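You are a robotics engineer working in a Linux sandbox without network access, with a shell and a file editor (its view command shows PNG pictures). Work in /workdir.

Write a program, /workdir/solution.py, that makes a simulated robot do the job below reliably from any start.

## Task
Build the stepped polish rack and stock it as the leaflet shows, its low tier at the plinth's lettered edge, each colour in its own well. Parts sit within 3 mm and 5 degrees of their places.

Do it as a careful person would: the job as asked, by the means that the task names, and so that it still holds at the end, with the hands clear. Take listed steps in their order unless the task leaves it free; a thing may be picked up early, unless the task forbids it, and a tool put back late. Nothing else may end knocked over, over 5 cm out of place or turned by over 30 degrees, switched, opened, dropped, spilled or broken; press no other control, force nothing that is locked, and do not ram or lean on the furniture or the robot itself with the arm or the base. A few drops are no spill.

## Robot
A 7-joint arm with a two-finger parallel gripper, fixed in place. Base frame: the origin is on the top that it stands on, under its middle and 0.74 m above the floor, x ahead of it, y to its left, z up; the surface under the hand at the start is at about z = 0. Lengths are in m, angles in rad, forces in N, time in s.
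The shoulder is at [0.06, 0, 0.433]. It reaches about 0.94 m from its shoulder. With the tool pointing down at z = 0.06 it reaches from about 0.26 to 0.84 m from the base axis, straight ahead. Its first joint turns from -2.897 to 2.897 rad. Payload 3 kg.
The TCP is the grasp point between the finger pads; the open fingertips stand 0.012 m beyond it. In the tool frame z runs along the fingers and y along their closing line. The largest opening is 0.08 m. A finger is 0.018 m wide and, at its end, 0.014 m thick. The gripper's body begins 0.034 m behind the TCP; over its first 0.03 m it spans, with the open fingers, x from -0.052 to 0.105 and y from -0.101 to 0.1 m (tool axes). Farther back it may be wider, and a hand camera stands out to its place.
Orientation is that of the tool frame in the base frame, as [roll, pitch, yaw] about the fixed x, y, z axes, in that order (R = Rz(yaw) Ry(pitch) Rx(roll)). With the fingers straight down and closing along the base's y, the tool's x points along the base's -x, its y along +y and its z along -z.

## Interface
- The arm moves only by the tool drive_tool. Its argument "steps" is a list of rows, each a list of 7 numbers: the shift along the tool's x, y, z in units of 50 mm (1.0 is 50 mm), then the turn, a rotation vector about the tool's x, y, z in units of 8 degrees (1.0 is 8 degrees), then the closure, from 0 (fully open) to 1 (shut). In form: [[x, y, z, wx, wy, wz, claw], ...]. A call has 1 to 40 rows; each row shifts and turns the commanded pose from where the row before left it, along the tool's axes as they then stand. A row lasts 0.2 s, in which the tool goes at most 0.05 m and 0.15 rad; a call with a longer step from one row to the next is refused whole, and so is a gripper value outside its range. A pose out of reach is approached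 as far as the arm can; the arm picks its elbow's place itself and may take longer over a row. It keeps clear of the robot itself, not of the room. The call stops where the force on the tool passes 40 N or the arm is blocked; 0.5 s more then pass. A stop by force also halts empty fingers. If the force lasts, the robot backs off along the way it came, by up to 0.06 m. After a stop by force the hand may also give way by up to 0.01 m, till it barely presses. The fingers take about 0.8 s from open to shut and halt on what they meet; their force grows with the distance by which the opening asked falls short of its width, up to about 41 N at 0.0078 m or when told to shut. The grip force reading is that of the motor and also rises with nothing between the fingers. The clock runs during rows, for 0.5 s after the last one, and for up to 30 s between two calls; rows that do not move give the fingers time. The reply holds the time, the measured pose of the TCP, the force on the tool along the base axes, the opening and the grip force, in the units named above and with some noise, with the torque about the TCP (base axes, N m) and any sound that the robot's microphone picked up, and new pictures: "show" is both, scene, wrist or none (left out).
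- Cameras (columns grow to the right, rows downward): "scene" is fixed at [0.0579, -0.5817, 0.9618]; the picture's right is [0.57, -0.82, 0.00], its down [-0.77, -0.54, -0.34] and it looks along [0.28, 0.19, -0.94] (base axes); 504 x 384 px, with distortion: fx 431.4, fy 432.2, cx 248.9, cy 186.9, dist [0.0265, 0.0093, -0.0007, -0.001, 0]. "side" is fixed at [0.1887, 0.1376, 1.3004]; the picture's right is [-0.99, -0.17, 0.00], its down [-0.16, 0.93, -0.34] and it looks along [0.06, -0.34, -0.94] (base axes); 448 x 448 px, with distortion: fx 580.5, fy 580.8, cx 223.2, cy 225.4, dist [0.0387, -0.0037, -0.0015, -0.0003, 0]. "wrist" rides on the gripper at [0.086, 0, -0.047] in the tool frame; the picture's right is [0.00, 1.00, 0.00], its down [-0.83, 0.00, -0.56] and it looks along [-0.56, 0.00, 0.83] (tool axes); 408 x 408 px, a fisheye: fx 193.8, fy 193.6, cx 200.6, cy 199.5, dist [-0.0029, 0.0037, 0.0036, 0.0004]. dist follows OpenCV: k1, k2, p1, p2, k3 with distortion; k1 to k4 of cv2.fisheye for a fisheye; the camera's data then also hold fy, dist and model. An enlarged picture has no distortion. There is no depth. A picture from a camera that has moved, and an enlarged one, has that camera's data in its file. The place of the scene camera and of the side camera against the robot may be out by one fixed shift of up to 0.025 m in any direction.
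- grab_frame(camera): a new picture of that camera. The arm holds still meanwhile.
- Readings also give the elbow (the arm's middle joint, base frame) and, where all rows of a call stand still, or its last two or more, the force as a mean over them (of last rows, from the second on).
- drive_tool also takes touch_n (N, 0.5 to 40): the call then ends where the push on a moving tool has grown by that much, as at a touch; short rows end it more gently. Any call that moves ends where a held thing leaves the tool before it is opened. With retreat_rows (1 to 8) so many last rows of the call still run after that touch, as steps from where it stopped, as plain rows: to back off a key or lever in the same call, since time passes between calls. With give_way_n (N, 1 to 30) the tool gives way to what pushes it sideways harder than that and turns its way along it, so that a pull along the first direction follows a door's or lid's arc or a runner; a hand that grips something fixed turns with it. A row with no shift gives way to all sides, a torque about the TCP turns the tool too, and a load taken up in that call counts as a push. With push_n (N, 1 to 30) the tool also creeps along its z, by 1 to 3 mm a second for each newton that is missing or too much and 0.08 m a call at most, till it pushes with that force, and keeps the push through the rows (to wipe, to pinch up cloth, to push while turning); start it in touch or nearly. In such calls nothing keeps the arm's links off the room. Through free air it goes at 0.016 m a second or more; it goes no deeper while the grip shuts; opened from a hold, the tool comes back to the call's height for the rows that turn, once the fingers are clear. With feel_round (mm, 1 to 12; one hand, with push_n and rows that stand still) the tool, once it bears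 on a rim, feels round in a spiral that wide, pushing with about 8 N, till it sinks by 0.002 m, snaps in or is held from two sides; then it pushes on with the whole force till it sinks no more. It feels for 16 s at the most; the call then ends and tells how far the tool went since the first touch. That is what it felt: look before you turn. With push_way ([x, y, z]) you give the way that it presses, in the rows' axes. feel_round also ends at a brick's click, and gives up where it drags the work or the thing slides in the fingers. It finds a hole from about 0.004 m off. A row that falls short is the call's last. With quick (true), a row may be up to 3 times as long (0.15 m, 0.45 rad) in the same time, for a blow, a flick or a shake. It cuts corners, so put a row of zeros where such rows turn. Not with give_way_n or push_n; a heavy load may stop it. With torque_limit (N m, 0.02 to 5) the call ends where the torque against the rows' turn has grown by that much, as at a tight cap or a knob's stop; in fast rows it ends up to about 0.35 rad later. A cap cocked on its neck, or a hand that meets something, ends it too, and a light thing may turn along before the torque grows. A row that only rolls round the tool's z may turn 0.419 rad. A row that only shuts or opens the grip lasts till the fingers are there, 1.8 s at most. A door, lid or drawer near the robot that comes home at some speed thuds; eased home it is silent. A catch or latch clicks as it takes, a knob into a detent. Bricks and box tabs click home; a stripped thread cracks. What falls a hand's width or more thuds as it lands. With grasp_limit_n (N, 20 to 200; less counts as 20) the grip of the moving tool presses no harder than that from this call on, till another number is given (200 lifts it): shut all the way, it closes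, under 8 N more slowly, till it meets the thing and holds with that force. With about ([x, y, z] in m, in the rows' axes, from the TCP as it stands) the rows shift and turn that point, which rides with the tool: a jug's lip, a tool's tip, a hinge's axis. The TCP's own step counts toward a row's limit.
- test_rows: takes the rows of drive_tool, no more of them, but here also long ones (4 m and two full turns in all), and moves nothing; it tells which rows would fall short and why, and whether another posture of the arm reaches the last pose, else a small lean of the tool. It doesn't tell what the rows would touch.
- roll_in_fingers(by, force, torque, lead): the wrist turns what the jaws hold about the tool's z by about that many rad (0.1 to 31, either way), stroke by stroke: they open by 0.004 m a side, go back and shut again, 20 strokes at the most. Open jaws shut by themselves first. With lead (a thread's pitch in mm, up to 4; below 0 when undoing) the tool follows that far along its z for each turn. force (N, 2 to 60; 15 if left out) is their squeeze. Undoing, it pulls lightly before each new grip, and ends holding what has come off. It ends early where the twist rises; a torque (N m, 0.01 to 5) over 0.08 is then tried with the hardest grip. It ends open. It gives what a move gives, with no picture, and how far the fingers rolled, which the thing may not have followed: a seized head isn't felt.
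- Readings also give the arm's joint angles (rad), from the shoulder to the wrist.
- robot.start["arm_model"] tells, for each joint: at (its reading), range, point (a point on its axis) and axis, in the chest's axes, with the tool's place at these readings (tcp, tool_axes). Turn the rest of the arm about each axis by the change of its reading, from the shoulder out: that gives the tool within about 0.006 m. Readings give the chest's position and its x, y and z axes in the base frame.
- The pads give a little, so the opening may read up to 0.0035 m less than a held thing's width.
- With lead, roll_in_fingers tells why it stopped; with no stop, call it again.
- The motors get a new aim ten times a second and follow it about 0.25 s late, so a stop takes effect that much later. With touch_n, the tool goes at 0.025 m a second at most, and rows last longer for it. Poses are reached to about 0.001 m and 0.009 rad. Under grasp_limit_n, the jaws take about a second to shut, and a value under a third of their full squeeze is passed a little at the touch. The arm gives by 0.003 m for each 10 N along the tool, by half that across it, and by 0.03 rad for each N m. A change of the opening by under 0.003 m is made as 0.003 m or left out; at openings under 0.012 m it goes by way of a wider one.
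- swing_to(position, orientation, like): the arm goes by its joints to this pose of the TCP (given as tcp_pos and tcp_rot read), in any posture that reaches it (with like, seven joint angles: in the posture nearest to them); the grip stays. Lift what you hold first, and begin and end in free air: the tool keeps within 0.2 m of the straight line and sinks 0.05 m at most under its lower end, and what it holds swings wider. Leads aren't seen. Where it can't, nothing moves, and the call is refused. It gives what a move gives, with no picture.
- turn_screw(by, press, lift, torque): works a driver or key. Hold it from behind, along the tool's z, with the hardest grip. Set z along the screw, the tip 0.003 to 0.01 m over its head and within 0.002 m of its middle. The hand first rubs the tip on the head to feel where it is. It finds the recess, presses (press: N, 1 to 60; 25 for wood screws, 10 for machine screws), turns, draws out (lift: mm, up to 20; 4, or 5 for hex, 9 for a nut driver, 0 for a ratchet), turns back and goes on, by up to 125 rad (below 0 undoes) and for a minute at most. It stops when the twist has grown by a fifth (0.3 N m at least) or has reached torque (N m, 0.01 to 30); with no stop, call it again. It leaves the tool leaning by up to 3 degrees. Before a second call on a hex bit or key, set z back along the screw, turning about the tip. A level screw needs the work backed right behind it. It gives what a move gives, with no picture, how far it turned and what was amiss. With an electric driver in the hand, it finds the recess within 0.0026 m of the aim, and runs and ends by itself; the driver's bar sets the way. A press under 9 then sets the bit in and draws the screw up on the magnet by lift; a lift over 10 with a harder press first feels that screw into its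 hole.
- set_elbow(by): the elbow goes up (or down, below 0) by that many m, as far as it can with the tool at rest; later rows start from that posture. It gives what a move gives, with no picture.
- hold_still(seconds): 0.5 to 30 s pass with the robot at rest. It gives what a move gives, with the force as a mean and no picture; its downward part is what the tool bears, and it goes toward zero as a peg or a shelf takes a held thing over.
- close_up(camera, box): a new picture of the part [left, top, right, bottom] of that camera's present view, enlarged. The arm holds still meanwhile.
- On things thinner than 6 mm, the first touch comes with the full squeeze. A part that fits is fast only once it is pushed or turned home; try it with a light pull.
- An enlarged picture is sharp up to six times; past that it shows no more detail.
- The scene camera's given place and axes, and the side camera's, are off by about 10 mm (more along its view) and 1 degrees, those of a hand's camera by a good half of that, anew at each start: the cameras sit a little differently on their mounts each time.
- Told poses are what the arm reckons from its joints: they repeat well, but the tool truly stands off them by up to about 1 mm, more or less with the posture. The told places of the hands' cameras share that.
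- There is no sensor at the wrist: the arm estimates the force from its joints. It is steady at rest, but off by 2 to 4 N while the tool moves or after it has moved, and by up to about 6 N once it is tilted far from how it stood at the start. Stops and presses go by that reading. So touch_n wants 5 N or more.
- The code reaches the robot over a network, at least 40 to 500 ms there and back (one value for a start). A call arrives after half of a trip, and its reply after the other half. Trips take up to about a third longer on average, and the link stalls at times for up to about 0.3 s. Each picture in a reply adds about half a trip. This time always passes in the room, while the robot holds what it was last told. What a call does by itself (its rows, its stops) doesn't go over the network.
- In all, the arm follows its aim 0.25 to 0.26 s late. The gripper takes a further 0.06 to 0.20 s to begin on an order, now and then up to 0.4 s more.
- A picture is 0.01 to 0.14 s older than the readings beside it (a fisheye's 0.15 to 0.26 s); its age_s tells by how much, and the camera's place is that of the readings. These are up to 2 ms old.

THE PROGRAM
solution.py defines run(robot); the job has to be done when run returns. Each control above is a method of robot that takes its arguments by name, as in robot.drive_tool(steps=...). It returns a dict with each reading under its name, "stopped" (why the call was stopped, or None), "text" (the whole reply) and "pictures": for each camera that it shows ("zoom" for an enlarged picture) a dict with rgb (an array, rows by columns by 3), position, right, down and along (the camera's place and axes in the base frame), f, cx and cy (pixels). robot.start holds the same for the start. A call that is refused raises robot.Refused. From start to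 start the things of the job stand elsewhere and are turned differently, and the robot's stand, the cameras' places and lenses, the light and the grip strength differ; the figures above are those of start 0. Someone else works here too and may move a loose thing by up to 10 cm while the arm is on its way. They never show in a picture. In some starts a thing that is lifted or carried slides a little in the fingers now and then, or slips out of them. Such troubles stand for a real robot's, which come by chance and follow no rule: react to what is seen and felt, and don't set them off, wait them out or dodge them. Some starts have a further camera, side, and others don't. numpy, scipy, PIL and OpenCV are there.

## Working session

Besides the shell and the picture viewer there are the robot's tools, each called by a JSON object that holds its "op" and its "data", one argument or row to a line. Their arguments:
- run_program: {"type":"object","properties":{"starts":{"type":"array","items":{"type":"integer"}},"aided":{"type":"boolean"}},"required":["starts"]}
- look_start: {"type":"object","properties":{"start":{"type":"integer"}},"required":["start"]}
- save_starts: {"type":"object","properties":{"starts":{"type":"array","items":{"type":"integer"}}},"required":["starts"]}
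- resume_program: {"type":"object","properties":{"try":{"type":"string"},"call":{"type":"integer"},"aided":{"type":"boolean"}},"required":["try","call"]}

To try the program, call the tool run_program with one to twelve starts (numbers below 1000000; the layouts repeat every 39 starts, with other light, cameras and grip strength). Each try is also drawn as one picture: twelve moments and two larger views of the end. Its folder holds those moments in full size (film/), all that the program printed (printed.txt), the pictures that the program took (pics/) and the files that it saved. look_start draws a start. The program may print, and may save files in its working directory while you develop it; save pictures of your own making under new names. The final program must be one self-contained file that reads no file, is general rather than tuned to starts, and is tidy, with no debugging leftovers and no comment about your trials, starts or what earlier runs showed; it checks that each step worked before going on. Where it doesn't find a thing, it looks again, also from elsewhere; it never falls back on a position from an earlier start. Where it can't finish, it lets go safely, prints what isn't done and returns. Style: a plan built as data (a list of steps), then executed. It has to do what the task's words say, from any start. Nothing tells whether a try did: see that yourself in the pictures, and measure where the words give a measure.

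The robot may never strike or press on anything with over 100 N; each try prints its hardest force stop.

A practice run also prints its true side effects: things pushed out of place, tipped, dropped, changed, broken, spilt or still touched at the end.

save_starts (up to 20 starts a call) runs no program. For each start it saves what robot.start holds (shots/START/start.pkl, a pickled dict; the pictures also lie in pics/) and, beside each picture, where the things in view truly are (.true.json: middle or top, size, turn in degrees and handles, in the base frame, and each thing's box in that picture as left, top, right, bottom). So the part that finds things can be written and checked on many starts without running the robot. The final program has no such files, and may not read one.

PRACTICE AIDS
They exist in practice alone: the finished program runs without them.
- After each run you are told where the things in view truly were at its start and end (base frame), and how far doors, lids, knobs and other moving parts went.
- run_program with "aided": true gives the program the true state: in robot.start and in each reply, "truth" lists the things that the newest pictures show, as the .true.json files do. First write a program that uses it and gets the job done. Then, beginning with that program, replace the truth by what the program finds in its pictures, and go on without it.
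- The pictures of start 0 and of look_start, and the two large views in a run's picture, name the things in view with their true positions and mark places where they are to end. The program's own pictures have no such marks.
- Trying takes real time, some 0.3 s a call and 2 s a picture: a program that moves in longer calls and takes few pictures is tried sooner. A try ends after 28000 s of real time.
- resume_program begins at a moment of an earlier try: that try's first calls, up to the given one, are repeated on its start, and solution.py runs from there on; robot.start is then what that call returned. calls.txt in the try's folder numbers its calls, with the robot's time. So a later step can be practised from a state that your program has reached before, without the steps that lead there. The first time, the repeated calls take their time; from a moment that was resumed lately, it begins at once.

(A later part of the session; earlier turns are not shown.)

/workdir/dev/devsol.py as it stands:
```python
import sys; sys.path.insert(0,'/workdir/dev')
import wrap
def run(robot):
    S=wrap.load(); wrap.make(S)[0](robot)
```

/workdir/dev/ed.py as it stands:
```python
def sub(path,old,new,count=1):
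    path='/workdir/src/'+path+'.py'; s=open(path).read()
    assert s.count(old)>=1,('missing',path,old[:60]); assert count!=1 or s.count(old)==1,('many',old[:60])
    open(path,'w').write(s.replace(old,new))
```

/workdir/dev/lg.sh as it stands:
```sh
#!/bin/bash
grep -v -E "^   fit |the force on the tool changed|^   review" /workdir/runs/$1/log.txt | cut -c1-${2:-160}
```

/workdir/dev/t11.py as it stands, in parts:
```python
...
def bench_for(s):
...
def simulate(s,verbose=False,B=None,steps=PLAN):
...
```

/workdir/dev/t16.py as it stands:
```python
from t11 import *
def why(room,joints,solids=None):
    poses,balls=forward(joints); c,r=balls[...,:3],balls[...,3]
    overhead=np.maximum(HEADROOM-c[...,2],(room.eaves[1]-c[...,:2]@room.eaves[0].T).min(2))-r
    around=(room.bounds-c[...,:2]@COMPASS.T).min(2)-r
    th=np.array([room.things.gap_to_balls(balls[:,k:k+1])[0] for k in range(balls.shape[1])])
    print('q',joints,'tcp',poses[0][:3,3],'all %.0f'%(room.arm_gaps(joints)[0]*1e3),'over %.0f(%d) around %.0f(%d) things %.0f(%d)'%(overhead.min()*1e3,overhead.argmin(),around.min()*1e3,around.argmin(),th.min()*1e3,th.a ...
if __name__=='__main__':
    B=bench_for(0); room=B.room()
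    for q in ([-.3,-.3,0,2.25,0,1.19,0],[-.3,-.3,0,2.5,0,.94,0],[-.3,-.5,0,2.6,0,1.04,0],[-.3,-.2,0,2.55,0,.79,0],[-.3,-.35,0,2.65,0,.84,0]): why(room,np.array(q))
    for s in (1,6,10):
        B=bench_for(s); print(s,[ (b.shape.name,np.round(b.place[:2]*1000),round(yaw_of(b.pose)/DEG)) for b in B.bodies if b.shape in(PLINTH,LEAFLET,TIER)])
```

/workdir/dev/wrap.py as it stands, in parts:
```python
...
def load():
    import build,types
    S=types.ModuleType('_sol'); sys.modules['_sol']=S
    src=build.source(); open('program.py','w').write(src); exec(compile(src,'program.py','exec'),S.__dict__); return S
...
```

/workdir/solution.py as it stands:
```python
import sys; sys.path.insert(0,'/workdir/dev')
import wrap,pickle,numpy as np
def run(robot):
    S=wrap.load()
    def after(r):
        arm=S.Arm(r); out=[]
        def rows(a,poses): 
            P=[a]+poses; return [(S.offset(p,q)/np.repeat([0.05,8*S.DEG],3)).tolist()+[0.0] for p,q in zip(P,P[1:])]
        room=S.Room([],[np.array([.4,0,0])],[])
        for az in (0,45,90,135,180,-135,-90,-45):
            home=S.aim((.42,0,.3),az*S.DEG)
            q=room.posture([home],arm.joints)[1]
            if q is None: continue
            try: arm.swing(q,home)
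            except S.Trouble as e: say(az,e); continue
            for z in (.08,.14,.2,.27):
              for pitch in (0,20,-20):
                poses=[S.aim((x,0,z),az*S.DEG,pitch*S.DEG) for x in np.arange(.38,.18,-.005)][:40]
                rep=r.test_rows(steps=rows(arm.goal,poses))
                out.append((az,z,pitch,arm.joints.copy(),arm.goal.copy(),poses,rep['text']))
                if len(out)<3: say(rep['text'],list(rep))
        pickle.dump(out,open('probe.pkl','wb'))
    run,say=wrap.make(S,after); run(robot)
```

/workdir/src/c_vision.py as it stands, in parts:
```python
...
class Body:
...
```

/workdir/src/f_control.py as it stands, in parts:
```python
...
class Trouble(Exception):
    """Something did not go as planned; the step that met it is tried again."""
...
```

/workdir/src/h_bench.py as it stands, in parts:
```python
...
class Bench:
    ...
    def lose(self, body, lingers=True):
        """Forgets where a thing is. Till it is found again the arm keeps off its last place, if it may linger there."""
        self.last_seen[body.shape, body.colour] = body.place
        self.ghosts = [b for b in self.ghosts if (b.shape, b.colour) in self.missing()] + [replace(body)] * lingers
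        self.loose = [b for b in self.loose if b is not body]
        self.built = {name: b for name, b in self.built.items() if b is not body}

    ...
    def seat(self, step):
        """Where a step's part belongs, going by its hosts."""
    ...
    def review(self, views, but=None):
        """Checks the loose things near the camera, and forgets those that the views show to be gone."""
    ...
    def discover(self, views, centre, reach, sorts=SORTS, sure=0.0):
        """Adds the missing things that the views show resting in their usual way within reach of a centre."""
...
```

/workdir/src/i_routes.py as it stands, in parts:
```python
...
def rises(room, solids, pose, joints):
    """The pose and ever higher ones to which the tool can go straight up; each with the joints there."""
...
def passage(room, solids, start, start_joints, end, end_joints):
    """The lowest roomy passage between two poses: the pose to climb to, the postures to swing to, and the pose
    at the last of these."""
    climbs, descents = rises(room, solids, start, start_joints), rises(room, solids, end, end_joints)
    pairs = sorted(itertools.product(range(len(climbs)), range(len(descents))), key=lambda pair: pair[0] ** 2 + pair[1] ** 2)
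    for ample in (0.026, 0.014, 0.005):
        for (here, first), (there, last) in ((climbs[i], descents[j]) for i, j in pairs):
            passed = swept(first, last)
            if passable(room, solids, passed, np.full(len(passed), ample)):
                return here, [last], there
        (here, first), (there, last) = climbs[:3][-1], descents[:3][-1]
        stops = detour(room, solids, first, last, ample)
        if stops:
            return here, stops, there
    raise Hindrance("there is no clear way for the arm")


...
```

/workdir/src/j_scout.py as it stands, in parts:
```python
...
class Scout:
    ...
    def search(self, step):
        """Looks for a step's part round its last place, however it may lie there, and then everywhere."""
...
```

```bash
cd /workdir/dev; cat > t34.py <<'EOF'
from t16 import *
import _sol,t11
s=int(sys.argv[1]); name=sys.argv[2]
B=bench_for(s); step=[p for p in PLAN if p.name==name][0]
for st in PLAN[:PLAN.index(step)]:
    B.built[st.name]=Body(st.kind.shape,B.seat(st),st.colour); B.loose.remove([b for b in B.loose if (b.shape,b.colour)==st.sort][0])
def pas(room,so,a,qa,b,qb):
    print('climbs');[why(room,q,so) for p,q in rises(room,so,a,qa)]
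    print('descents');[why(room,q,so) for p,q in rises(room,so,b,qb)]
    t=time.time()
    try: r=_sol.passage(room,so,a,qa,b,qb); print(r[1]); return r
    finally: print('%.1f s'%(time.time()-t))
t11.passage=pas
simulate(s,True,B,[step])
EOF
OMP_NUM_THREADS=1 python3 t34.py 6 "green bottle"
```

```text
climbs
q [-0.3  -0.3   0.    2.68  0.    0.76  0.  ] tcp [ 0.44 -0.12  0.33] all 39 over 39(10) around 129(3) things 84(3) hand 50
q [-0.3  -0.35 -0.    2.65 -0.    0.84  0.  ] tcp [ 0.44 -0.12  0.36] all 32 over 32(13) around 120(3) things 75(3) hand 50
descents
q [-0.84  0.23 -0.01  2.82  0.09  0.35  0.02] tcp [ 0.26 -0.23  0.12] all 109 over 109(9) around 131(1) things 124(16) hand 35
q [-0.83  0.13 -0.02  2.84  0.07  0.43  0.04] tcp [ 0.26 -0.23  0.15] all 92 over 92(9) around 131(1) things 126(1) hand 50
q [-0.83  0.03 -0.03  2.85  0.05  0.52  0.05] tcp [ 0.26 -0.23  0.17] all 102 over 103(9) around 131(1) things 126(1) hand 50
q [-0.83 -0.09 -0.03  2.86  0.04  0.63  0.06] tcp [ 0.26 -0.23  0.2 ] all 100 over 116(9) around 131(1) things 120(3) hand 50
q [-0.84 -0.23 -0.03  2.85  0.02  0.78  0.07] tcp [ 0.26 -0.23  0.24] all 93 over 93(10) around 131(1) things 94(3) hand 50
q [-0.84 -0.38 -0.03  2.82  0.02  0.96  0.08] tcp [ 0.26 -0.23  0.29] all 68 over 102(11) around 118(6) things 68(3) hand 50
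q [-0.84 -0.51 -0.03  2.75  0.01  1.17  0.09] tcp [ 0.26 -0.23  0.35] all 46 over 57(13) around 85(6) things 46(6) hand 50
[array([-0.84,  0.23, -0.01,  2.82,  0.09,  0.35,  0.02])]
0.0 s
climbs
q [-0.84  0.23 -0.01  2.82  0.09  0.35  0.02] tcp [ 0.26 -0.23  0.12] all 109 over 109(9) around 131(1) things 124(16) hand 47
q [-0.83  0.13 -0.02  2.84  0.07  0.43  0.04] tcp [ 0.26 -0.23  0.15] all 92 over 92(9) around 131(1) things 126(1) hand 47
q [-0.83  0.03 -0.03  2.85  0.05  0.52  0.05] tcp [ 0.26 -0.23  0.17] all 102 over 103(9) around 131(1) things 126(1) hand 50
q [-0.83 -0.09 -0.03  2.86  0.04  0.63  0.06] tcp [ 0.26 -0.23  0.2 ] all 100 over 116(9) around 131(1) things 120(3) hand 50
q [-0.84 -0.23 -0.03  2.85  0.02  0.78  0.07] tcp [ 0.26 -0.23  0.24] all 93 over 93(10) around 131(1) things 94(3) hand 50
q [-0.84 -0.38 -0.03  2.82  0.02  0.96  0.08] tcp [ 0.26 -0.23  0.29] all 68 over 102(11) around 118(6) things 68(3) hand 50
q [-0.84 -0.51 -0.03  2.75  0.01  1.17  0.09] tcp [ 0.26 -0.23  0.35] all 46 over 57(13) around 85(6) things 46(6) hand 50
descents
q [ 0.16 -0.06 -0.    2.99  0.13  0.47  0.11] tcp [0.31 0.04 0.17] all 60 over 106(9) around 157(0) things 97(0) hand 4
q [ 0.15 -0.18 -0.    3.    0.1   0.58  0.13] tcp [0.31 0.04 0.2 ] all 57 over 125(9) around 150(3) things 98(0) hand 15
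q [ 0.15 -0.3  -0.    3.    0.09  0.69  0.14] tcp [0.31 0.04 0.22] all 57 over 122(10) around 130(3) things 90(4) hand 15
q [ 0.14 -0.42  0.    2.99  0.07  0.82  0.15] tcp [0.31 0.04 0.25] all 60 over 134(10) around 108(3) things 63(5) hand 45
q [ 0.13 -0.55  0.    2.96  0.06  0.99  0.16] tcp [0.31 0.04 0.29] all 36 over 102(11) around 76(4) things 36(5) hand 50
q [ 0.13 -0.68  0.    2.89  0.06  1.18  0.17] tcp [0.31 0.04 0.34] all 22 over 53(13) around 42(5) things 22(5) hand 50
[array([ 0.13, -0.55,  0.  ,  2.96,  0.06,  0.99,  0.16])]
0.2 s
6 2s gre:0.2+0.2+1.5/w15,15°/16,11/34,35
```

```bash
cd /workdir/dev; python3 - <<'EOF'
from ed import sub
sub('f_control','''    """Something did not go as planned; the step that met it is tried again."""

''','''    """Something did not go as planned; the step that met it is tried again."""
    weight = 1


class Absence(Trouble):
    """A thing was not found in a thorough search."""
    weight = 3

''')
sub('j_scout','raise Trouble("the part is not to be seen")','raise Absence("the part is not to be seen")')
sub('j_scout','raise Trouble("the rack is not to be seen")','raise Absence("the rack is not to be seen")')
sub('j_scout','raise Trouble("the plinth is not to be seen")','raise Absence("the plinth is not to be seen")')
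sub('k_job','troubles == ATTEMPTS','troubles >= ATTEMPTS')
sub('k_job','troubles += 1','troubles += trouble.weight')
sub('k_job','''        bench.review(views[:1], part)
''','''        if bench.review(views[:1], part):
            bench.discover(views, part.place, 0.25, sure=0.6)
''')
sub('h_bench','''        """Checks the loose things near the camera, and forgets those that the views show to be gone."""
''','''        """Checks the loose things near the camera and forgets those that the views show to be gone; tells if any are."""
        count = len(self.loose)
''')
sub('h_bench','''                    self.lose(part)

    def admit''','''                    self.lose(part)
        return len(self.loose) < count

    def admit''')
EOF
sed -n '/^class Trouble/,/^class Arm/p' ../src/f_control.py; cp devsol.py ../solution.py; free -m
```

```text
class Trouble(Exception):
    """Something did not go as planned; the step that met it is tried again."""
    weight = 1


class Absence(Trouble):
    """A thing was not found in a thorough search."""
    weight = 3


class Hindrance(Trouble):
    """The arm did not get to where it was sent."""


class Arm:
               total        used        free      shared  buff/cache   available
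Mem:            3984         329        3595          13         281        3655
Swap:              0           0           0
```

{"op": "run_program", "data": {
  "starts": [1,3,9,21,24,45]
}}

```text
start 1: the program ran to its end; ended at 1181 s after 662 calls; force stops 0; side effects: none; picture: runs/020_start1/film.png
truly, at the start (base frame, m): rack plinth middle [0.312, -0.124, 0.01], turned -86.0 degrees; stepped side middle [0.394, 0.156, 0.066], turned 166.0 degrees; stepped side middle [0.442, 0.143, 0.066], turned 166.0 degrees; rack tier middle [0.198, 0.206, 0.016], turned -104.0 degrees; guard rail middle [0.38, -0.38, 0.026], turned -90.0 degrees; gel polish middle [0.207, -0.38, 0.042], turned -90.0 degrees; gel polish middle [0.323, -0.427, 0.042], turned 151.0 degrees; gel polish middle [0.238, -0.326, 0.042], turned 129.0 degrees; rack tier middle [0.27, 0.188, 0.016], turned -104.0 degrees; guard rail middle [0.415, -0.38, 0.026], turned -90.0 degrees; gel polish middle [0.265, -0.446, 0.042], turned -90.0 degrees; gel polish middle [0.109, -0.318, 0.034], turned -65.0 degrees; gel polish middle [0.323, -0.38, 0.042], turned -90.0 degrees; rack tier middle [0.342, 0.169, 0.016], turned -104.0 degrees; guard rail middle [0.45, -0.38, 0.026], turned -90.0 degrees; gel polish middle [0.265, -0.38, 0.042], turned -90.0 degrees
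truly, at the end (base frame, m): rack plinth middle [0.312, -0.124, 0.01], turned -86.0 degrees; stepped side middle [0.394, 0.156, 0.066], turned 166.0 degrees; stepped side middle [0.443, 0.144, 0.066], turned 166.0 degrees; rack tier middle [0.198, 0.206, 0.016], turned -104.0 degrees; guard rail middle [0.38, -0.38, 0.026], turned -90.0 degrees; gel polish middle [0.207, -0.38, 0.042], turned -90.0 degrees; gel polish middle [0.323, -0.427, 0.042], turned 151.0 degrees; gel polish middle [0.238, -0.326, 0.042], turned 129.0 degrees; rack tier middle [0.27, 0.188, 0.016], turned -104.0 degrees; guard rail middle [0.415, -0.38, 0.026], turned -90.0 degrees; gel polish middle [0.265, -0.446, 0.042], turned -90.0 degrees; gel polish middle [0.109, -0.318, 0.034], turned -65.0 degrees; gel polish middle [0.323, -0.38, 0.042], turned -90.0 degrees; rack tier middle [0.342, 0.169, 0.016], turned -104.0 degrees; guard rail middle [0.45, -0.38, 0.026], turned -90.0 degrees; gel polish middle [0.265, -0.38, 0.042], turned -90.0 degrees
left side: the part does not go in
left side: the part does not go in
left side: the hand was held up (stopped in row 2: the arm was blocked (arm near the robot's body); the commanded pose is now the measured one)
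left side: the part does not go in
left side: the part does not go in
left side: the hand was held up (stopped in row 3: the arm was blocked (arm near the robot's body); the commanded pose is now the measured one)
left side: the hand was held up (stopped in row 3: the arm was blocked (arm near the robot's body); the commanded pose is now the measured one)
left side: the hand was held up (stopped in row 2: the arm was blocked (arm near the robot's body); the commanded pose is now the measured one)
left side: the part does not go in
left side: the part does not go in
left side: the hand was held up (stopped in row 3: the arm was blocked (arm near the robot's body); the commanded pose is now the measured one)
left side: the arm was held up (the arm was blocked (arm near the robot's body); the commanded pose is now the measured one)
Not done: left side, right side, low tier, middle tier, top tier, rail of the low tier, rail of the middle tier, rail of the top tier, red bottle, orange bottle, yellow bottle, green bottle, teal bottle, blue bottle, purple bottle, pink bottle, black bottle

start 3: the program ran to its end; ended at 702 s after 537 calls; force stops 0; side effects: none; picture: runs/020_start3/film.png
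truly, at the start (base frame, m): rack plinth middle [0.335, -0.233, 0.01], turned -81.0 degrees; stepped side middle [0.39, 0.054, 0.066], turned -180.0 degrees; stepped side middle [0.44, 0.054, 0.066], turned -180.0 degrees; rack tier middle [0.188, 0.052, 0.016], turned -90.0 degrees; guard rail middle [0.383, -0.484, 0.026], turned -88.0 degrees; gel polish middle [0.069, -0.509, 0.034], turned 144.0 degrees; gel polish middle [0.329, -0.552, 0.042], turned -88.0 degrees; gel polish middle [0.266, -0.422, 0.042], turned -88.0 degrees; rack tier middle [0.262, 0.053, 0.016], turned -90.0 degrees; guard rail middle [0.418, -0.482, 0.026], turned -88.0 degrees; gel polish middle [0.271, -0.554, 0.042], turned -88.0 degrees; gel polish middle [0.196, -0.458, 0.042], turned -158.0 degrees; gel polish middle [0.329, -0.469, 0.042], turned 94.0 degrees; rack tier middle [0.336, 0.053, 0.016], turned -90.0 degrees; guard rail middle [0.453, -0.481, 0.026], turned -88.0 degrees; gel polish middle [0.269, -0.488, 0.042], turned -88.0 degrees
truly, at the end (base frame, m): rack plinth middle [0.335, -0.233, 0.01], turned -81.0 degrees; stepped side middle [0.322, -0.149, 0.065], turned -81.0 degrees; stepped side middle [0.349, -0.317, 0.065], turned -81.0 degrees; rack tier middle [0.385, -0.225, 0.118], turned -81.0 degrees; guard rail middle [0.32, -0.235, 0.098], turned -81.0 degrees; gel polish middle [0.283, -0.193, 0.079], turned -72.0 degrees; gel polish middle [0.29, -0.24, 0.079], turned -30.0 degrees; gel polish middle [0.298, -0.287, 0.079], turned -63.0 degrees; rack tier middle [0.336, -0.233, 0.084], turned -81.0 degrees; guard rail middle [0.271, -0.243, 0.063], turned 99.0 degrees; gel polish middle [0.332, -0.186, 0.114], turned -3.0 degrees; gel polish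 middle [0.339, -0.233, 0.114], turned -120.0 degrees; gel polish middle [0.347, -0.279, 0.114], turned 145.0 degrees; rack tier middle [0.286, -0.24, 0.049], turned -81.0 degrees; guard rail middle [0.37, -0.228, 0.133], turned -81.0 degrees; gel polish middle [0.382, -0.178, 0.149], turned -92.0 degrees
The rack is built and stocked.

start 9: the program ran to its end; ended at 918 s after 608 calls; force stops 0; side effects: none; picture: runs/020_start9/film.png
truly, at the start (base frame, m): rack plinth middle [0.339, -0.2, 0.01], turned -164.0 degrees; stepped side middle [0.402, 0.059, 0.066], turned -180.0 degrees; stepped side middle [0.452, 0.06, 0.066], turned -180.0 degrees; rack tier middle [0.2, 0.058, 0.016], turned -90.0 degrees; guard rail middle [0.382, -0.464, 0.026], turned -90.0 degrees; gel polish middle [0.062, -0.427, 0.034], turned 80.0 degrees; gel polish middle [0.32, -0.514, 0.042], turned -2.0 degrees; gel polish middle [0.242, -0.408, 0.042], turned 152.0 degrees; rack tier middle [0.272, 0.041, 0.016], turned 91.0 degrees; guard rail middle [0.417, -0.464, 0.026], turned -90.0 degrees; gel polish middle [0.268, -0.531, 0.042], turned -90.0 degrees; gel polish middle [0.11, -0.429, 0.014], turned -67.0 degrees; gel polish middle [0.325, -0.464, 0.042], turned -90.0 degrees; rack tier middle [0.348, 0.059, 0.016], turned -90.0 degrees; guard rail middle [0.452, -0.464, 0.026], turned -90.0 degrees; gel polish middle [0.255, -0.466, 0.042], turned 53.0 degrees
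truly, at the end (base frame, m): rack plinth middle [0.339, -0.2, 0.01], turned -164.0 degrees; stepped side middle [0.421, -0.177, 0.065], turned -164.0 degrees; stepped side middle [0.257, -0.223, 0.065], turned -164.0 degrees; rack tier middle [0.353, -0.248, 0.118], turned -164.0 degrees; guard rail middle [0.322, -0.137, 0.063], turned 16.0 degrees; gel polish middle [0.373, -0.142, 0.079], turned -33.0 degrees; gel polish middle [0.327, -0.156, 0.079], turned 58.0 degrees; gel polish middle [0.282, -0.169, 0.079], turned -148.0 degrees; rack tier middle [0.339, -0.2, 0.084], turned -164.0 degrees; guard rail middle [0.334, -0.184, 0.098], turned -164.0 degrees; gel polish middle [0.385, -0.191, 0.114], turned -47.0 degrees; gel polish middle [0.341, -0.204, 0.114], turned -68.0 degrees; gel polish middle [0.295, -0.216, 0.114], turned 105.0 degrees; rack tier middle [0.326, -0.152, 0.049], turned -164.0 degrees; guard rail middle [0.348, -0.234, 0.133], turned 16.0 degrees; gel polish middle [0.4, -0.239, 0.149], turned 128.0 degrees
rail of the middle tier: the part slipped out of the fingers
rail of the top tier: the part does not sit right
rail of the top tier: the part is not where it was
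rail of the top tier: the part is not where it was
teal bottle: there is no way to take the part
teal bottle: there is no way to take the part
teal bottle: there is no way to take the part
teal bottle: there is no way to take the part
teal bottle: there is no way to take the part
teal bottle: there is no way to take the part
teal bottle: the part does not sit right
The rack is built and stocked.

start 21: the program ran to its end; ended at 758 s after 521 calls; force stops 0; side effects: none; picture: runs/020_start21/film.png
truly, at the start (base frame, m): rack plinth middle [0.264, 0.235, 0.01], turned 166.0 degrees; stepped side middle [0.094, 0.463, 0.066], turned -138.0 degrees; stepped side middle [0.131, 0.497, 0.066], turned -138.0 degrees; rack tier middle [-0.055, 0.327, 0.016], turned -48.0 degrees; guard rail middle [0.467, 0.071, 0.026], turned -45.0 degrees; gel polish middle [0.382, -0.072, 0.042], turned 64.0 degrees; gel polish middle [0.504, -0.011, 0.042], turned -141.0 degrees; gel polish middle [0.339, 0.036, 0.042], turned -45.0 degrees; rack tier middle [0.0, 0.377, 0.016], turned -48.0 degrees; guard rail middle [0.491, 0.095, 0.026], turned -45.0 degrees; gel polish middle [0.432, -0.057, 0.042], turned -45.0 degrees; gel polish middle [0.252, -0.105, 0.034], turned 127.0 degrees; gel polish middle [0.453, 0.005, 0.042], turned -145.0 degrees; rack tier middle [0.055, 0.427, 0.016], turned -48.0 degrees; guard rail middle [0.516, 0.12, 0.026], turned -45.0 degrees; gel polish middle [0.385, -0.011, 0.042], turned -45.0 degrees
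truly, at the end (base frame, m): rack plinth middle [0.264, 0.235, 0.01], turned 166.0 degrees; stepped side middle [0.347, 0.214, 0.065], turned 166.0 degrees; stepped side middle [0.182, 0.255, 0.065], turned 166.0 degrees; rack tier middle [0.265, 0.234, 0.084], turned 166.0 degrees; guard rail middle [0.28, 0.298, 0.063], turned -14.0 degrees; gel polish middle [0.321, 0.267, 0.079], turned -41.0 degrees; gel polish middle [0.276, 0.278, 0.079], turned -64.0 degrees; gel polish middle [0.23, 0.291, 0.079], turned -14.0 degrees; rack tier middle [0.277, 0.283, 0.049], turned 166.0 degrees; guard rail middle [0.269, 0.249, 0.098], turned -14.0 degrees; gel polish middle [0.31, 0.219, 0.114], turned -150.0 degrees; gel polish middle [0.264, 0.23, 0.114], turned -124.0 degrees; gel polish middle [0.219, 0.241, 0.114], turned -65.0 degrees; rack tier middle [0.253, 0.186, 0.118], turned 166.0 degrees; guard rail middle [0.257, 0.202, 0.133], turned -14.0 degrees; gel polish middle [0.297, 0.171, 0.149], turned 64.0 degrees
The rack is built and stocked.

start 24: the program ran to its end; ended at 944 s after 721 calls; force stops 0; side effects: none; picture: runs/020_start24/film.png
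truly, at the start (base frame, m): rack plinth middle [0.315, -0.015, 0.01], turned -90.0 degrees; stepped side middle [0.393, 0.246, 0.066], turned 172.0 degrees; stepped side middle [0.443, 0.239, 0.066], turned 172.0 degrees; rack tier middle [0.193, 0.275, 0.016], turned -98.0 degrees; guard rail middle [0.38, -0.28, 0.026], turned -90.0 degrees; gel polish middle [0.213, -0.267, 0.042], turned 76.0 degrees; gel polish middle [0.317, -0.364, 0.042], turned 125.0 degrees; gel polish middle [0.265, -0.214, 0.042], turned -90.0 degrees; rack tier middle [0.267, 0.264, 0.016], turned -98.0 degrees; guard rail middle [0.415, -0.28, 0.026], turned -90.0 degrees; gel polish middle [0.265, -0.346, 0.042], turned -90.0 degrees; gel polish middle [0.109, -0.237, 0.034], turned -126.0 degrees; gel polish middle [0.323, -0.28, 0.042], turned -90.0 degrees; rack tier middle [0.34, 0.254, 0.016], turned -98.0 degrees; guard rail middle [0.45, -0.28, 0.026], turned -90.0 degrees; gel polish middle [0.269, -0.272, 0.042], turned 36.0 degrees
truly, at the end (base frame, m): rack plinth middle [0.329, -0.016, 0.01], turned -92.0 degrees; stepped side middle [0.326, -0.101, 0.065], turned -92.0 degrees; stepped side middle [0.333, 0.069, 0.065], turned -92.0 degrees; rack tier middle [0.331, -0.016, 0.084], turned -92.0 degrees; guard rail middle [0.384, -0.289, 0.026], turned -80.0 degrees; gel polish middle [0.213, -0.267, 0.042], turned 76.0 degrees; gel polish middle [0.317, -0.364, 0.042], turned 125.0 degrees; gel polish middle [0.265, -0.214, 0.042], turned -90.0 degrees; rack tier middle [0.28, -0.014, 0.049], turned -92.0 degrees; guard rail middle [0.43, -0.281, 0.023], turned -91.0 degrees; gel polish middle [0.265, -0.346, 0.042], turned -90.0 degrees; gel polish middle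 [0.109, -0.237, 0.034], turned -126.0 degrees; gel polish middle [0.323, -0.28, 0.042], turned -90.0 degrees; rack tier middle [0.379, -0.018, 0.119], turned -92.0 degrees; guard rail middle [0.451, -0.28, 0.026], turned -90.0 degrees; gel polish middle [0.269, -0.272, 0.042], turned 36.0 degrees
rail of the low tier: the part does not go in
rail of the low tier: the part does not go in
rail of the low tier: the part does not go in
rail of the low tier: the part does not go in
rail of the low tier: the part slipped out of the fingers
rail of the low tier: the part does not go in
rail of the middle tier: the fingers did not close on the part
rail of the middle tier: the part is not where it was
rail of the middle tier: there is no way to take the part
rail of the middle tier: there is no way to take the part
rail of the middle tier: there is no way to take the part
rail of the middle tier: there is no way to take the part
rail of the top tier: there is no way to take the part
rail of the top tier: there is no way to take the part
rail of the top tier: there is no way to take the part
rail of the top tier: there is no way to take the part
rail of the top tier: there is no way to take the part
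rail of the top tier: there is no way to take the part
rail of the low tier: there is no way to take the part
rail of the low tier: there is no way to take the part
rail of the low tier: there is no way to take the part
rail of the low tier: there is no way to take the part
rail of the low tier: there is no way to take the part
rail of the low tier: there is no way to take the part
rail of the middle tier: there is no way to take the part
rail of the middle tier: there is no way to take the part
rail of the middle tier: there is no way to take the part
rail of the middle tier: there is no way to take the part
rail of the middle tier: there is no way to take the part
rail of the middle tier: there is no way to take the part
rail of the top tier: there is no way to take the part
rail of the top tier: there is no way to take the part
rail of the top tier: there is no way to take the part
rail of the top tier: there is no way to take the part
rail of the top tier: there is no way to take the part
rail of the top tier: there is no way to take the part
Not done: rail of the low tier, rail of the middle tier, rail of the top tier, red bottle, orange bottle, yellow bottle, green bottle, teal bottle, blue bottle, purple bottle, pink bottle, black bottle

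start 45: the program ran to its end; ended at 605 s after 245 calls; force stops 0; side effects: none; picture: runs/020_start45/film.png
truly, at the start (base frame, m): rack plinth middle [0.305, -0.004, 0.01], turned -94.0 degrees; stepped side middle [0.39, 0.255, 0.066], turned 175.0 degrees; stepped side middle [0.44, 0.25, 0.066], turned 175.0 degrees; rack tier middle [0.189, 0.273, 0.016], turned -95.0 degrees; guard rail middle [0.383, -0.272, 0.026], turned -88.0 degrees; gel polish middle [0.124, -0.25, 0.034], turned -135.0 degrees; gel polish middle [0.347, -0.329, 0.042], turned -39.0 degrees; gel polish middle [0.258, -0.227, 0.042], turned -160.0 degrees; rack tier middle [0.263, 0.266, 0.016], turned -95.0 degrees; guard rail middle [0.418, -0.271, 0.026], turned -88.0 degrees; gel polish middle [0.27, -0.342, 0.042], turned -88.0 degrees; gel polish middle [0.194, -0.25, 0.042], turned -134.0 degrees; gel polish middle [0.326, -0.274, 0.042], turned -88.0 degrees; rack tier middle [0.336, 0.26, 0.016], turned -95.0 degrees; guard rail middle [0.453, -0.269, 0.026], turned -88.0 degrees; gel polish middle [0.255, -0.303, 0.042], turned 92.0 degrees
truly, at the end (base frame, m): rack plinth middle [0.305, -0.004, 0.01], turned -94.0 degrees; stepped side middle [0.312, -0.062, 0.077], turned -93.0 degrees; stepped side middle [0.31, 0.081, 0.065], turned -94.0 degrees; rack tier middle [0.189, 0.273, 0.016], turned -95.0 degrees; guard rail middle [0.383, -0.272, 0.026], turned -88.0 degrees; gel polish middle [0.124, -0.25, 0.034], turned -135.0 degrees; gel polish middle [0.347, -0.329, 0.042], turned -39.0 degrees; gel polish middle [0.258, -0.227, 0.042], turned -160.0 degrees; rack tier middle [0.263, 0.266, 0.016], turned -95.0 degrees;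 guard rail middle [0.418, -0.271, 0.026], turned -88.0 degrees; gel polish middle [0.27, -0.342, 0.042], turned -88.0 degrees; gel polish middle [0.194, -0.25, 0.042], turned -134.0 degrees; gel polish middle [0.326, -0.274, 0.042], turned -88.0 degrees; rack tier middle [0.336, 0.26, 0.016], turned -95.0 degrees; guard rail middle [0.453, -0.269, 0.026], turned -88.0 degrees; gel polish middle [0.255, -0.303, 0.042], turned 92.0 degrees
right side: the part slipped out of the fingers
right side: the part is not to be seen
right side: the part is not to be seen
right side: the part is not to be seen
right side: the part is not to be seen
Not done: right side, low tier, middle tier, top tier, rail of the low tier, rail of the middle tier, rail of the top tier, red bottle, orange bottle, yellow bottle, green bottle, teal bottle, blue bottle, purple bottle, pink bottle, black bottle
```

```bash
cd /workdir; tail -qn1 runs/020_*/log.txt; grep -v "^   review" runs/020_start1/log.txt | cut -c1-190 | head -70
```

```text
real 2256 s, cpu 213, rss 671 MB, clock 1181, calls 650
real 1325 s, cpu 131, rss 629 MB, clock 758, calls 513
real 1737 s, cpu 272, rss 632 MB, clock 944, calls 671
real 1236 s, cpu 121, rss 637 MB, clock 702, calls 530
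real 1188 s, cpu 494, rss 638 MB, clock 605, calls 245
real 1631 s, cpu 210, rss 626 MB, clock 918, calls 607
STEP left side #0 t=0
   fit calibrate #3: plinth [ 0.6 -0.6 -0.1 -0.  -0.   9.7] 0.99 mount [ 0.03 -0.38 -1.6  -6.77  2.15  0.34]
   fit calibrate #6: plinth [ 1.4 -1.9 -0.1 -0.1 -0.   2.6] 1.00 mount [-2.21  0.41 -1.58 -7.59  3.73 -2.07]
   fit calibrate #9: plinth [-0.2  0.1 -0.1  0.1 -0.  -0.6] 1.00 mount [-2.26  0.08 -1.51 -7.84  3.81 -1.47]
   fit calibrate #12: plinth [ 0.5  0.9 -0.1  0.   0.   2.9] 1.00 mount [-1.46  0.75 -1.41 -6.58  4.93 -4.26]
   fit calibrate #16: plinth [-0.1 -2.5 -0.1  0.1 -0.1 -7.6] 1.00 mount [-4.35  0.8  -1.44 -8.09  3.28  3.44]
   fit calibrate #20: plinth [-0.8 -0.1  0.  -0.  -0.  -0.4] 1.00 mount [-4.22  0.09 -1.71 -8.19  1.85  3.75]
lettering {-1: 16.166928213828804, 1: 0.9964861526981827} 0.9966866846137917 missing []
  take #20 t=107 side  [442.52 143.56  65.99] w 10 tool z [-0. -0. -1.] at [ 0. 34. 88.] cost 1.4 1.2 [ 0.74  0.24 -0.36  2.72  0.4   0.21  1.82]
   fit refitted #27: side [0.3 0.6 0.2 0.1 0.7 2.9] 0.90 
   confirm [0.33 0.57 0.17] 0.90 
   fit refitted #25: tier [ 0.1  0.9 -0.4  0.2  0.4 -1.4] 0.99 
   fit refitted #25: tier [ 0.1  0.7 -0.3  0.3  0.4 -0.8] 0.98 
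   fit refitted #25: side [ 0.   0.6 -0.2  0.6  0.6 -0.3] 0.80 
   took w 9.9 F 31.9
   fit fitted #41: side [ 0.2  0.9  0.6 -0.1  0.5  2.2] 0.82 
   fit fitted #41: side [ 0.1  0.9 -2.2 -0.1  2.1  2.2] 0.82 
   fit fitted #41: side [-0.   0.9 -5.9 -0.   4.6  2. ] 0.81 
   fit fitted #41: side [ -0.2   1.  -10.5   0.    7.2   1.7] 0.80 
   fit fitted #41: side [ -0.4   1.  -16.    0.1  11.1   1.6] 0.80 
   fit fitted #41: side [ 0.   0.9  0.1 -0.1  0.1  1.8] 0.82 
   grip slid [-0.21  0.   -0.65  0.08 -0.56 -1.81] w 9.9 sup 0.82
   fit fit_rack #41: plinth [-0.7  0.8 -0.2 -0.  -0.1  0.5] 0.98 
   rack share 0.98
   fit measure_rack #41: plinth [ 0.   0.  -0.  -0.9  0.1 -0. ] 0.98 
   lowered: short 72.6 [1.8, -1.4, 0.4]
   fit fitted #48: side [-0.2  0.1  0.6 -0.   4.8  1.9] 0.77 
   fit fitted #48: side [-0.3  0.1 -2.2 -0.   5.8  1.7] 0.77 
   fit fitted #48: side [-0.4  0.1 -6.   0.   7.   1.7] 0.77 
   fit fitted #48: side [ -0.5   0.2 -10.7   0.    8.7   1.7] 0.76 
   fit fitted #48: side [ -0.2   0.3 -15.4   0.1   7.8   1.9] 0.71 
   fit fitted #48: side [  0.7   0.1 -19.9  -0.   96.6  -0.9] 0.62 
   fit fitted #48: side [-0.2  0.1  0.6 -0.1 73.9  2. ] 0.77 
   fit fitted #48: side [-0.4  0.1 -2.3 -0.  74.9  1.8] 0.78 
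   fit fitted #48: side [-0.7  0.1 -6.3 -0.  79.7  1.1] 0.75 
   fit fitted #48: side [ -0.1   0.    0.4  -0.  -46.8   0.1] 0.74 
   fit fitted #48: side [ -0.4   0.1  -1.2  -0.  -13.2  -0.9] 0.68 
   fit fitted #48: side [ -0.    0.1  -5.9   0.  -61.6   1.5] 0.76 
   fit fitted #48: side [ -0.2   0.1   0.5  -0.1 142.5   1.9] 0.78 
   fit fitted #48: side [ -0.7   0.1  -2.4  -0.1 143.4   1.8] 0.78 
   fit fitted #48: side [ -1.3   0.1  -6.4  -0.  144.4   1.7] 0.78 
   fit fitted #48: side [  -0.1    0.     0.4   -0.  -110.2   -0.4] 0.73 
   fit fitted #48: side [ -0.6   0.1   0.8   0.  -37.7  -1.8] 0.68 
   fit fitted #48: side [ -0.6   0.1  -2.7   0.1 -35.   -1.6] 0.69 
   fit fitted #48: side [ -0.4   0.1   0.4  -0.1 228.1   2. ] 0.78 
   fit fitted #48: side [ -1.3   0.1  -2.7  -0.1 228.8   2. ] 0.78 
   fit fitted #48: side [ -1.8   0.    6.7  -0.1 157.1   0.6] 0.53 
   fit fitted #48: side [  -0.5    0.1    0.9   -0.  -121.4   -2. ] 0.68 
   fit fitted #48: side [ 5.6  0.1  0.8 -0.   7.   1.6] 0.77 
   fit fitted #48: side [-1.2 -0.1 -0.2 -0.1 33.9 -0.1] 0.60 
   fit fitted #48: side [-0.   0.1  0.1  0.   0.8  1.3] 0.77 
   grip slid [ 0.05 -0.   -1.4   0.01 -6.09 -1.3 ] w 9.9 sup 0.77
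   fit fit_rack #48: plinth [ 0.7  0.2  0.  -0.  -0.1 -0. ] 0.98 
   rack share 0.98
   fit measure_rack #48: plinth [ 0.   0.  -0.  -0.8 -0.1 -0. ] 0.98 
   lowered: short 72.1 [2.4, 0.9, 0.5]
   fit fitted #55: side [-0.   0.   0.1 -0.1  0.7  1.6] 0.78 
   fit fitted #55: side [-0.1  0.  -2.8 -0.   1.5  1.5] 0.78 
   fit fitted #55: side [-0.2  0.  -6.6 -0.   2.6  1.5] 0.77 
   fit fitted #55: side [ -0.3   0.1 -11.3   0.    3.7   1.5] 0.77 
   fit fitted #55: side [ -0.7   0.1 -16.4   0.1   8.6   1.4] 0.75 
   fit fitted #55: side [  0.5   0.  -16.1  -0.  108.7   0.9] 0.54 
   fit fitted #55: side [-0.   0.   0.1 -0.1 70.   1.6] 0.79 
   fit fitted #55: side [-0.3  0.  -2.9 -0.1 70.8  1.6] 0.77 
   fit fitted #55: side [  0.1  -0.   -0.1  -0.1 -54.1   0.2] 0.74 
   fit fitted #55: side [-0.5 -0.  -0.8 -0.  -1.5 -0.4] 0.69 
   fit fitted #55: side [ -0.1  -0.    0.   -0.1 138.9   1.7] 0.79 
   fit fitted #55: side [ -0.5   0.   -2.9  -0.1 139.6   1.6] 0.79 
   fit fitted #55: side [ -0.5  -0.    3.1   0.  -45.3  -1.3] 0.68 
   fit fitted #55: side [ -0.6  -0.    0.5   0.  -42.3  -1.1] 0.68 
```

```bash
cd /workdir; cat > dev/calls.py <<'EOF'
import pickle,sys,numpy as np
np.set_printoptions(precision=3,suppress=True,linewidth=220)
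for n,name,r in pickle.load(open(f'/workdir/runs/{sys.argv[1]}/calls.pkl','rb')):
    if int(sys.argv[2])<=n<=int(sys.argv[3]) and name not in('hold_still',): print(n,name[:5],'t%.0f'%r['clock'],np.array(r['tcp_pos'])*1000,np.array(r['tcp_rot']).round(2),np.array(r['joint angles']).round(2),np.array(r['force']),'w%.1f'%(r['gripper_width']*1000),(r['stopped'] or '')[:60])
EOF
python3 dev/calls.py 020_start1 30 58; sed -n 36,46p runs/020_start1/calls.txt | cut -c1-400
```

```text
30 drive t155 [434.5 111.2  96.3] [-3.14 -0.    1.32] [ 0.52  0.45 -0.09  2.64  0.63  0.07  1.63] [ 1.8 -1.   1.3] w23.6 
31 drive t157 [434.3 111.3  96.3] [-3.14 -0.    1.32] [ 0.52  0.45 -0.09  2.64  0.63  0.07  1.63] [ 1.3 -0.8  1.4] w9.9 
32 drive t158 [434.2 111.3 116.2] [-3.14  0.    1.32] [ 0.6   0.38 -0.18  2.67  0.58  0.12  1.67] [ 1.  -0.3 -1.4] w9.9 
33 drive t160 [434.1 110.9 156.4] [-3.14  0.    1.32] [ 0.77  0.24 -0.38  2.72  0.42  0.22  1.8 ] [ 0.9  0.6 -0.7] w9.9 
34 drive t162 [434.2 110.5 206.2] [3.14 0.   1.32] [ 0.9   0.04 -0.6   2.76  0.06  0.35  2.06] [ 0.9  0.1 -0.1] w9.9 
35 swing t164 [ 539.9 -141.4  324. ] [ 2.7  -0.07  1.22] [ 0.41 -0.1  -0.72  2.66 -0.09  0.11  1.7 ] [ 0.8 -0.7  0.2] w9.9 
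36 swing t171 [342.6 -66.7 182.1] [-3.14 -0.   -3.07] [-2.35  0.14  1.91  3.02 -0.68  0.22  0.16] [ 2.1 -1.3 -0.2] w9.9 
37 drive t173 [342.4 -66.8 167.9] [ 3.14 -0.   -3.07] [-1.74  0.04  1.4   3.03 -0.36  0.11 -0.06] [ 1.4 -1.   1. ] w9.9 
42 drive t178 [342.1 -64.2 167.8] [ 3.14 -0.   -3.07] [-1.76  0.04  1.42  3.03 -0.36  0.11 -0.04] [ 1.9 -1.4  0.2] w9.9 
43 drive t181 [342.2 -64.3 167.9] [ 3.14 -0.   -3.07] [-1.76  0.04  1.42  3.03 -0.36  0.11 -0.04] [ 1.8 -1.4  0.4] w9.9 
44 drive t182 [342.1 -64.  173.3] [-3.14 -0.   -3.07] [-2.09  0.09  1.68  3.02 -0.6   0.16  0.12] [ 2.1 -0.5 -0.6] w9.9 
49 drive t189 [341.7 -64.7 191.5] [-3.14  0.   -3.07] [-2.42  0.24  1.94  3.01 -0.81  0.3   0.25] [ 1.9  0.  -1. ] w9.9 
50 drive t191 [342.2 -64.8 168.4] [ 3.14  0.   -3.07] [-1.82  0.05  1.46  3.03 -0.42  0.11 -0.01] [2.4 0.9 0.5] w9.9 
51 drive t193 [342.2 -65.  174.3] [ 3.14  0.   -3.07] [-2.12  0.1   1.69  3.02 -0.63  0.16  0.13] [ 3.1  0.7 -0.3] w9.9 
56 drive t199 [341.6 -65.1 191.5] [ 3.14  0.   -3.07] [-2.41  0.24  1.93  3.01 -0.82  0.3   0.25] [ 2.1  0.1 -0.3] w9.9 
57 drive t202 [341.5 -65.2 169.1] [ 3.14  0.   -3.07] [-1.89  0.05  1.52  3.03 -0.44  0.11 -0.  ] [1.8 0.4 0.8] w9.9 
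58 drive t203 [341.6 -65.7 174.7] [ 3.14  0.   -3.07] [-2.14  0.1   1.71  3.02 -0.64  0.17  0.13] [ 1.8  0.  -0.4] w9.9 
36 171.2 s swing_to
37 172.9 s drive_tool
38 174.3 s hold_still
39 174.8 s grab_frame
40 175.4 s close_up
41 176.1 s close_up
42 178.1 s drive_tool
43 180.6 s drive_tool
44 181.9 s drive_tool
45 183.3 s hold_still
46 183.8 s grab_frame
```

```bash
cd /workdir; grep -ho "#[0-9]* [a-z_]* t=.* w=[0-9.]* .* at " runs/020*/log.txt | sed -E 's/.* w=[0-9.]+ //; s/[0-9.]+/N/g' | sort | uniq -c; dev/lg.sh 020_start24 170 | awk '/STEP top tier/{p=1} p' | head -90
```

```text
     12 stopped in row N: the arm was blocked (arm near the robot's body); the commanded at 
      4 stopped in row N: the arm was blocked (forearm on something outside); the comman at 
     14 stopped in row N: the arm was blocked (hand on something outside); the commanded at 
      1 stopped in row N: the arm was blocked; the commanded pose is now the measured on at 
     78 stopped in row N: the force on the tool changed by as much as was asked; the com at 
      1 stopped in row N: the held thing left the tool; the commanded pose is now the me at 
      1 the arm was blocked (arm near the robot's body); the commanded pose is now the m at 
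      2 the held thing left the tool; the commanded pose is now the measured one at 
STEP top tier #142 t=255
  take #142 t=255 tier  [340.88 253.22  15.9 ] w 47 tool z [ 0.21 -0.   -0.98] at [ 4.55  0.   14.61] cost 2.5 1.4 [ 0.79  0.46 -0.08  2.6  -0.4   0.26 -0.31]
   confirm [-0.47  0.87  0.16] 0.99 
   took w 46.4 F 44.0
   grip slid [ 0.38 -0.    0.13 -3.13 -0.49 -2.59] w 46.4 sup 0.92
   rack share 0.92
   lowered: short 1.0 [-0.1, -1.2, 1.3]
   rack share 0.95
   seated? top tier [-0.26  0.29  0.53  5.45  0.75 -0.81] 0.87 358
STEP rail of the low tier #169 t=287
  take #169 t=287 rail  [ 380.36 -280.67   26.71] w 5 tool z [ 0. -0. -1.] at [ 0.  0. 42.] cost 0.5 4.9 [-0.92  0.43  0.13  2.57 -0.37  0.15 -2.02]
   confirm [ 0.38 -0.49 -0.16] 0.67 
   took w 3.9 F 44.1
   #183 swing_to REFUSED it found no way there; nothing moved from [-1.08, 0.276, 0.298, 2.616, -0.311, 0.274, -2.058] to [-1.106, -0.253, 0.29, 2.987, -2.343, -0.057, -2
   #184 swing_to REFUSED it found no way there; nothing moved from [-0.997, 0.012, 0.197, 2.801, -1.332, 0.106, -2.33] to [-1.106, -0.253, 0.29, 2.987, -2.343, -0.057, -2
   #186 swing_to REFUSED it found no way there; nothing moved from [-1.108, -0.257, 0.291, 2.99, -2.337, -0.056, -2.621] to [-0.592, 0.285, 0.145, 2.895, -2.292, 0.054, -
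   #187 swing_to REFUSED it found no way there; nothing moved from [-0.997, 0.014, 0.365, 2.941, -2.321, -0.002, -2.738] to [-0.592, 0.285, 0.145, 2.895, -2.292, 0.054, -
   #188 swing_to REFUSED it found no way there; nothing moved from [-0.764, 0.155, 0.23, 2.908, -2.34, 0.019, -2.759] to [-0.592, 0.285, 0.145, 2.895, -2.292, 0.054, -2.8
   grip slid [ 0.93  0.   -4.27  0.64  1.2  -2.5 ] w 3.5 sup 0.91
   rack share 0.87
   lowered: short 14.0 [0.5, -1.2, 0.2]
   grip slid [ 1.09 -0.01 -4.6  -1.53  0.6  -2.79] w 3.5 sup 0.91
   rack share 0.88
   lowered: short 13.2 [0.1, -0.5, 0.9]
   grip slid [ 1.08 -0.01 -5.09 -1.46  0.08 -2.02] w 3.5 sup 0.91
   rack share 0.87
   lowered: short 12.7 [-0.1, -1.4, -0.1]
   grip slid [ 1.17  0.   -5.28  0.49 -0.88 -2.13] w 3.5 sup 0.91
   rack share 0.88
   lowered: short 13.0 [0.1, -0.3, 0.4]
   grip slid [ 1.17 -0.02 -5.19 -2.62 -1.63 -2.07] w 3.5 sup 0.91
   rack share 0.86
   lowered: short 12.6 [0.3, -0.9, -0.5]
   grip slid [ 1.21 -0.01 -5.31 -0.68 -2.41 -2.11] w 3.5 sup 0.91
   rack share 0.88
   lowered: short 9.6 [0.4, -1.2, 0.5]
PRINT rail of the low tier: the part does not go in
STEP rail of the low tier #238 t=365
   #240 swing_to REFUSED it found no way there; nothing moved from [0.513, 0.012, -0.991, 2.777, -2.154, -0.297, -2.276] to [-0.456, 0.232, -0.043, 2.628, -0.486, 0.036, 
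   grip slid [ 1.77 -0.03 -6.04 -4.04 -1.91 -1.36] w 3.5 sup 0.90
   lowered: short -0.8 [1.9, 1.8, 1.9]
STEP rail of the low tier #252 t=383
  take #252 t=383 rail  [ 415.37 -280.89   26.75] w 5 tool z [ 0. -0. -1.] at [ 0.  0. 42.] cost 0.2 5.1 [-0.7   0.46  0.02  2.5  -0.04  0.18 -2.21]
   confirm [ 0.64 -0.3  -0.03] 0.71 
   took w 3.9 F 43.5
   #266 swing_to REFUSED it found no way there; nothing moved from [-0.803, -0.265, 0.204, 2.96, -2.307, 0.122, -2.604] to [-0.591, 0.281, 0.141, 2.898, -2.294, 0.052, -2
   #267 swing_to REFUSED it found no way there; nothing moved from [-0.771, 0.007, 0.248, 2.929, -2.306, 0.087, -2.731] to [-0.591, 0.281, 0.141, 2.898, -2.294, 0.052, -2
   #268 swing_to REFUSED it found no way there; nothing moved from [-0.635, 0.145, 0.157, 2.909, -2.316, 0.068, -2.775] to [-0.591, 0.281, 0.141, 2.898, -2.294, 0.052, -2
   grip slid [ 1.67  0.01 -0.68 34.02 -5.06 -5.16] w 3.9 sup 0.94
   rack share 0.89
   lowered: short 16.7 [-0.1, -0.3, -0.4]
   grip slid [ 1.74  0.   -0.42 33.77 -8.62 -5.92] w 3.9 sup 0.87
   rack share 0.85
   lowered: short 17.2 [-0.7, -0.3, 0.1]
   grip slid [  1.79   0.    -0.33  33.12 -10.28  -5.23] w 3.9 sup 0.91
   rack share 0.84
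   lowered: short 17.4 [0.7, -1.4, -0.3]
   grip slid [  1.79   0.    -0.31  32.66 -10.9   -5.67] w 3.9 sup 0.91
   rack share 0.85
   lowered: short 17.1 [-0.7, -0.9, 0.4]
   grip slid [  1.79  -0.    -0.29  33.23 -11.27  -5.65] w 3.9 sup 0.87
   rack share 0.86
   lowered: short 17.3 [-0.4, -0.7, 0.9]
   grip slid [  1.81  -0.    -0.27  31.99 -12.    -5.65] w 3.9 sup 0.91
   rack share 0.85
   lowered: short 16.8 [-0.2, -2.0, 1.0]
PRINT rail of the low tier: the part does not go in
STEP rail of the low tier #318 t=453
   #319 swing_to REFUSED it found no way there; nothing moved from [-0.585, -0.126, 0.038, 2.71, -1.934, -0.098, -2.763] to [-0.707, 0.35, 0.036, 2.535, 0.072, 0.24, -2.3
   #319 swing_to REFUSED it found no way there; nothing moved from [-0.585, -0.126, 0.038, 2.71, -1.934, -0.098, -2.763] to [-0.646, 0.112, 0.037, 2.622, -0.931, 0.071, -
   grip slid [  3.09  -0.    -4.3    0.91 -10.26  -2.1 ] w 3.5 sup 0.90
   lowered: short -0.1 [-0.5, 0.5, 0.1]
STEP rail of the low tier #331 t=470
  take #331 t=470 rail  [ 380.74 -281.16   26.55] w 5 tool z [ 0. -0. -1.] at [ 0.  0. 42.] cost 0.2 5.0 [-0.71  0.43 -0.    2.58  0.01  0.13 -2.3 ]
   confirm [ 0.   -0.1  -0.02] 0.77 
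   took w 3.9 F 43.9
   #345 swing_to REFUSED it found no way there; nothing moved from [-0.131, -0.058, 0.298, 2.985, -2.316, -0.262, -2.742] to [-0.597, 0.282, 0.147, 2.898, -2.286, 0.054, 
   #345 swing_to REFUSED it found no way there; nothing moved from [-0.131, -0.058, 0.298, 2.985, -2.316, -0.262, -2.742] to [-0.364, 0.112, 0.222, 2.941, -2.301, -0.104,
   #346 swing_to REFUSED it found no way there; nothing moved from [-0.22, 0.023, 0.209, 2.978, -2.258, -0.185, -2.852] to [-0.364, 0.112, 0.222, 2.941, -2.301, -0.104, -
   #347 swing_to REFUSED it found no way there; nothing moved from [-0.314, 0.068, 0.239, 2.96, -2.276, -0.145, -2.841] to [-0.597, 0.282, 0.147, 2.898, -2.286, 0.054, -2
   #347 swing_to REFUSED it found no way there; nothing moved from [-0.314, 0.068, 0.239, 2.96, -2.276, -0.145, -2.841] to [-0.456, 0.175, 0.193, 2.929, -2.281, -0.046, -
   #348 swing_to REFUSED it found no way there; nothing moved from [-0.244, 0.065, 0.192, 2.951, -2.316, -0.159, -2.789] to [-0.597, 0.282, 0.147, 2.898, -2.286, 0.054, -
   grip slid [ 0.52 -0.   -0.28  3.97 -3.76 -3.86] w 3.9 sup 0.89
   rack share 0.73
   lowered: short 88.2 [0.8, 0.2, -0.4]
   grip slid [ 0.57 -0.   -0.11  4.1  -6.26 -3.74] w 3.9 sup 0.89
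   rack share 0.73
   lowered: short 89.2 [0.3, -0.5, -0.5]
   grip slid [ 0.58 -0.   -0.04  3.24 -7.69 -4.02] w 3.9 sup 0.89
   rack share 0.73
```

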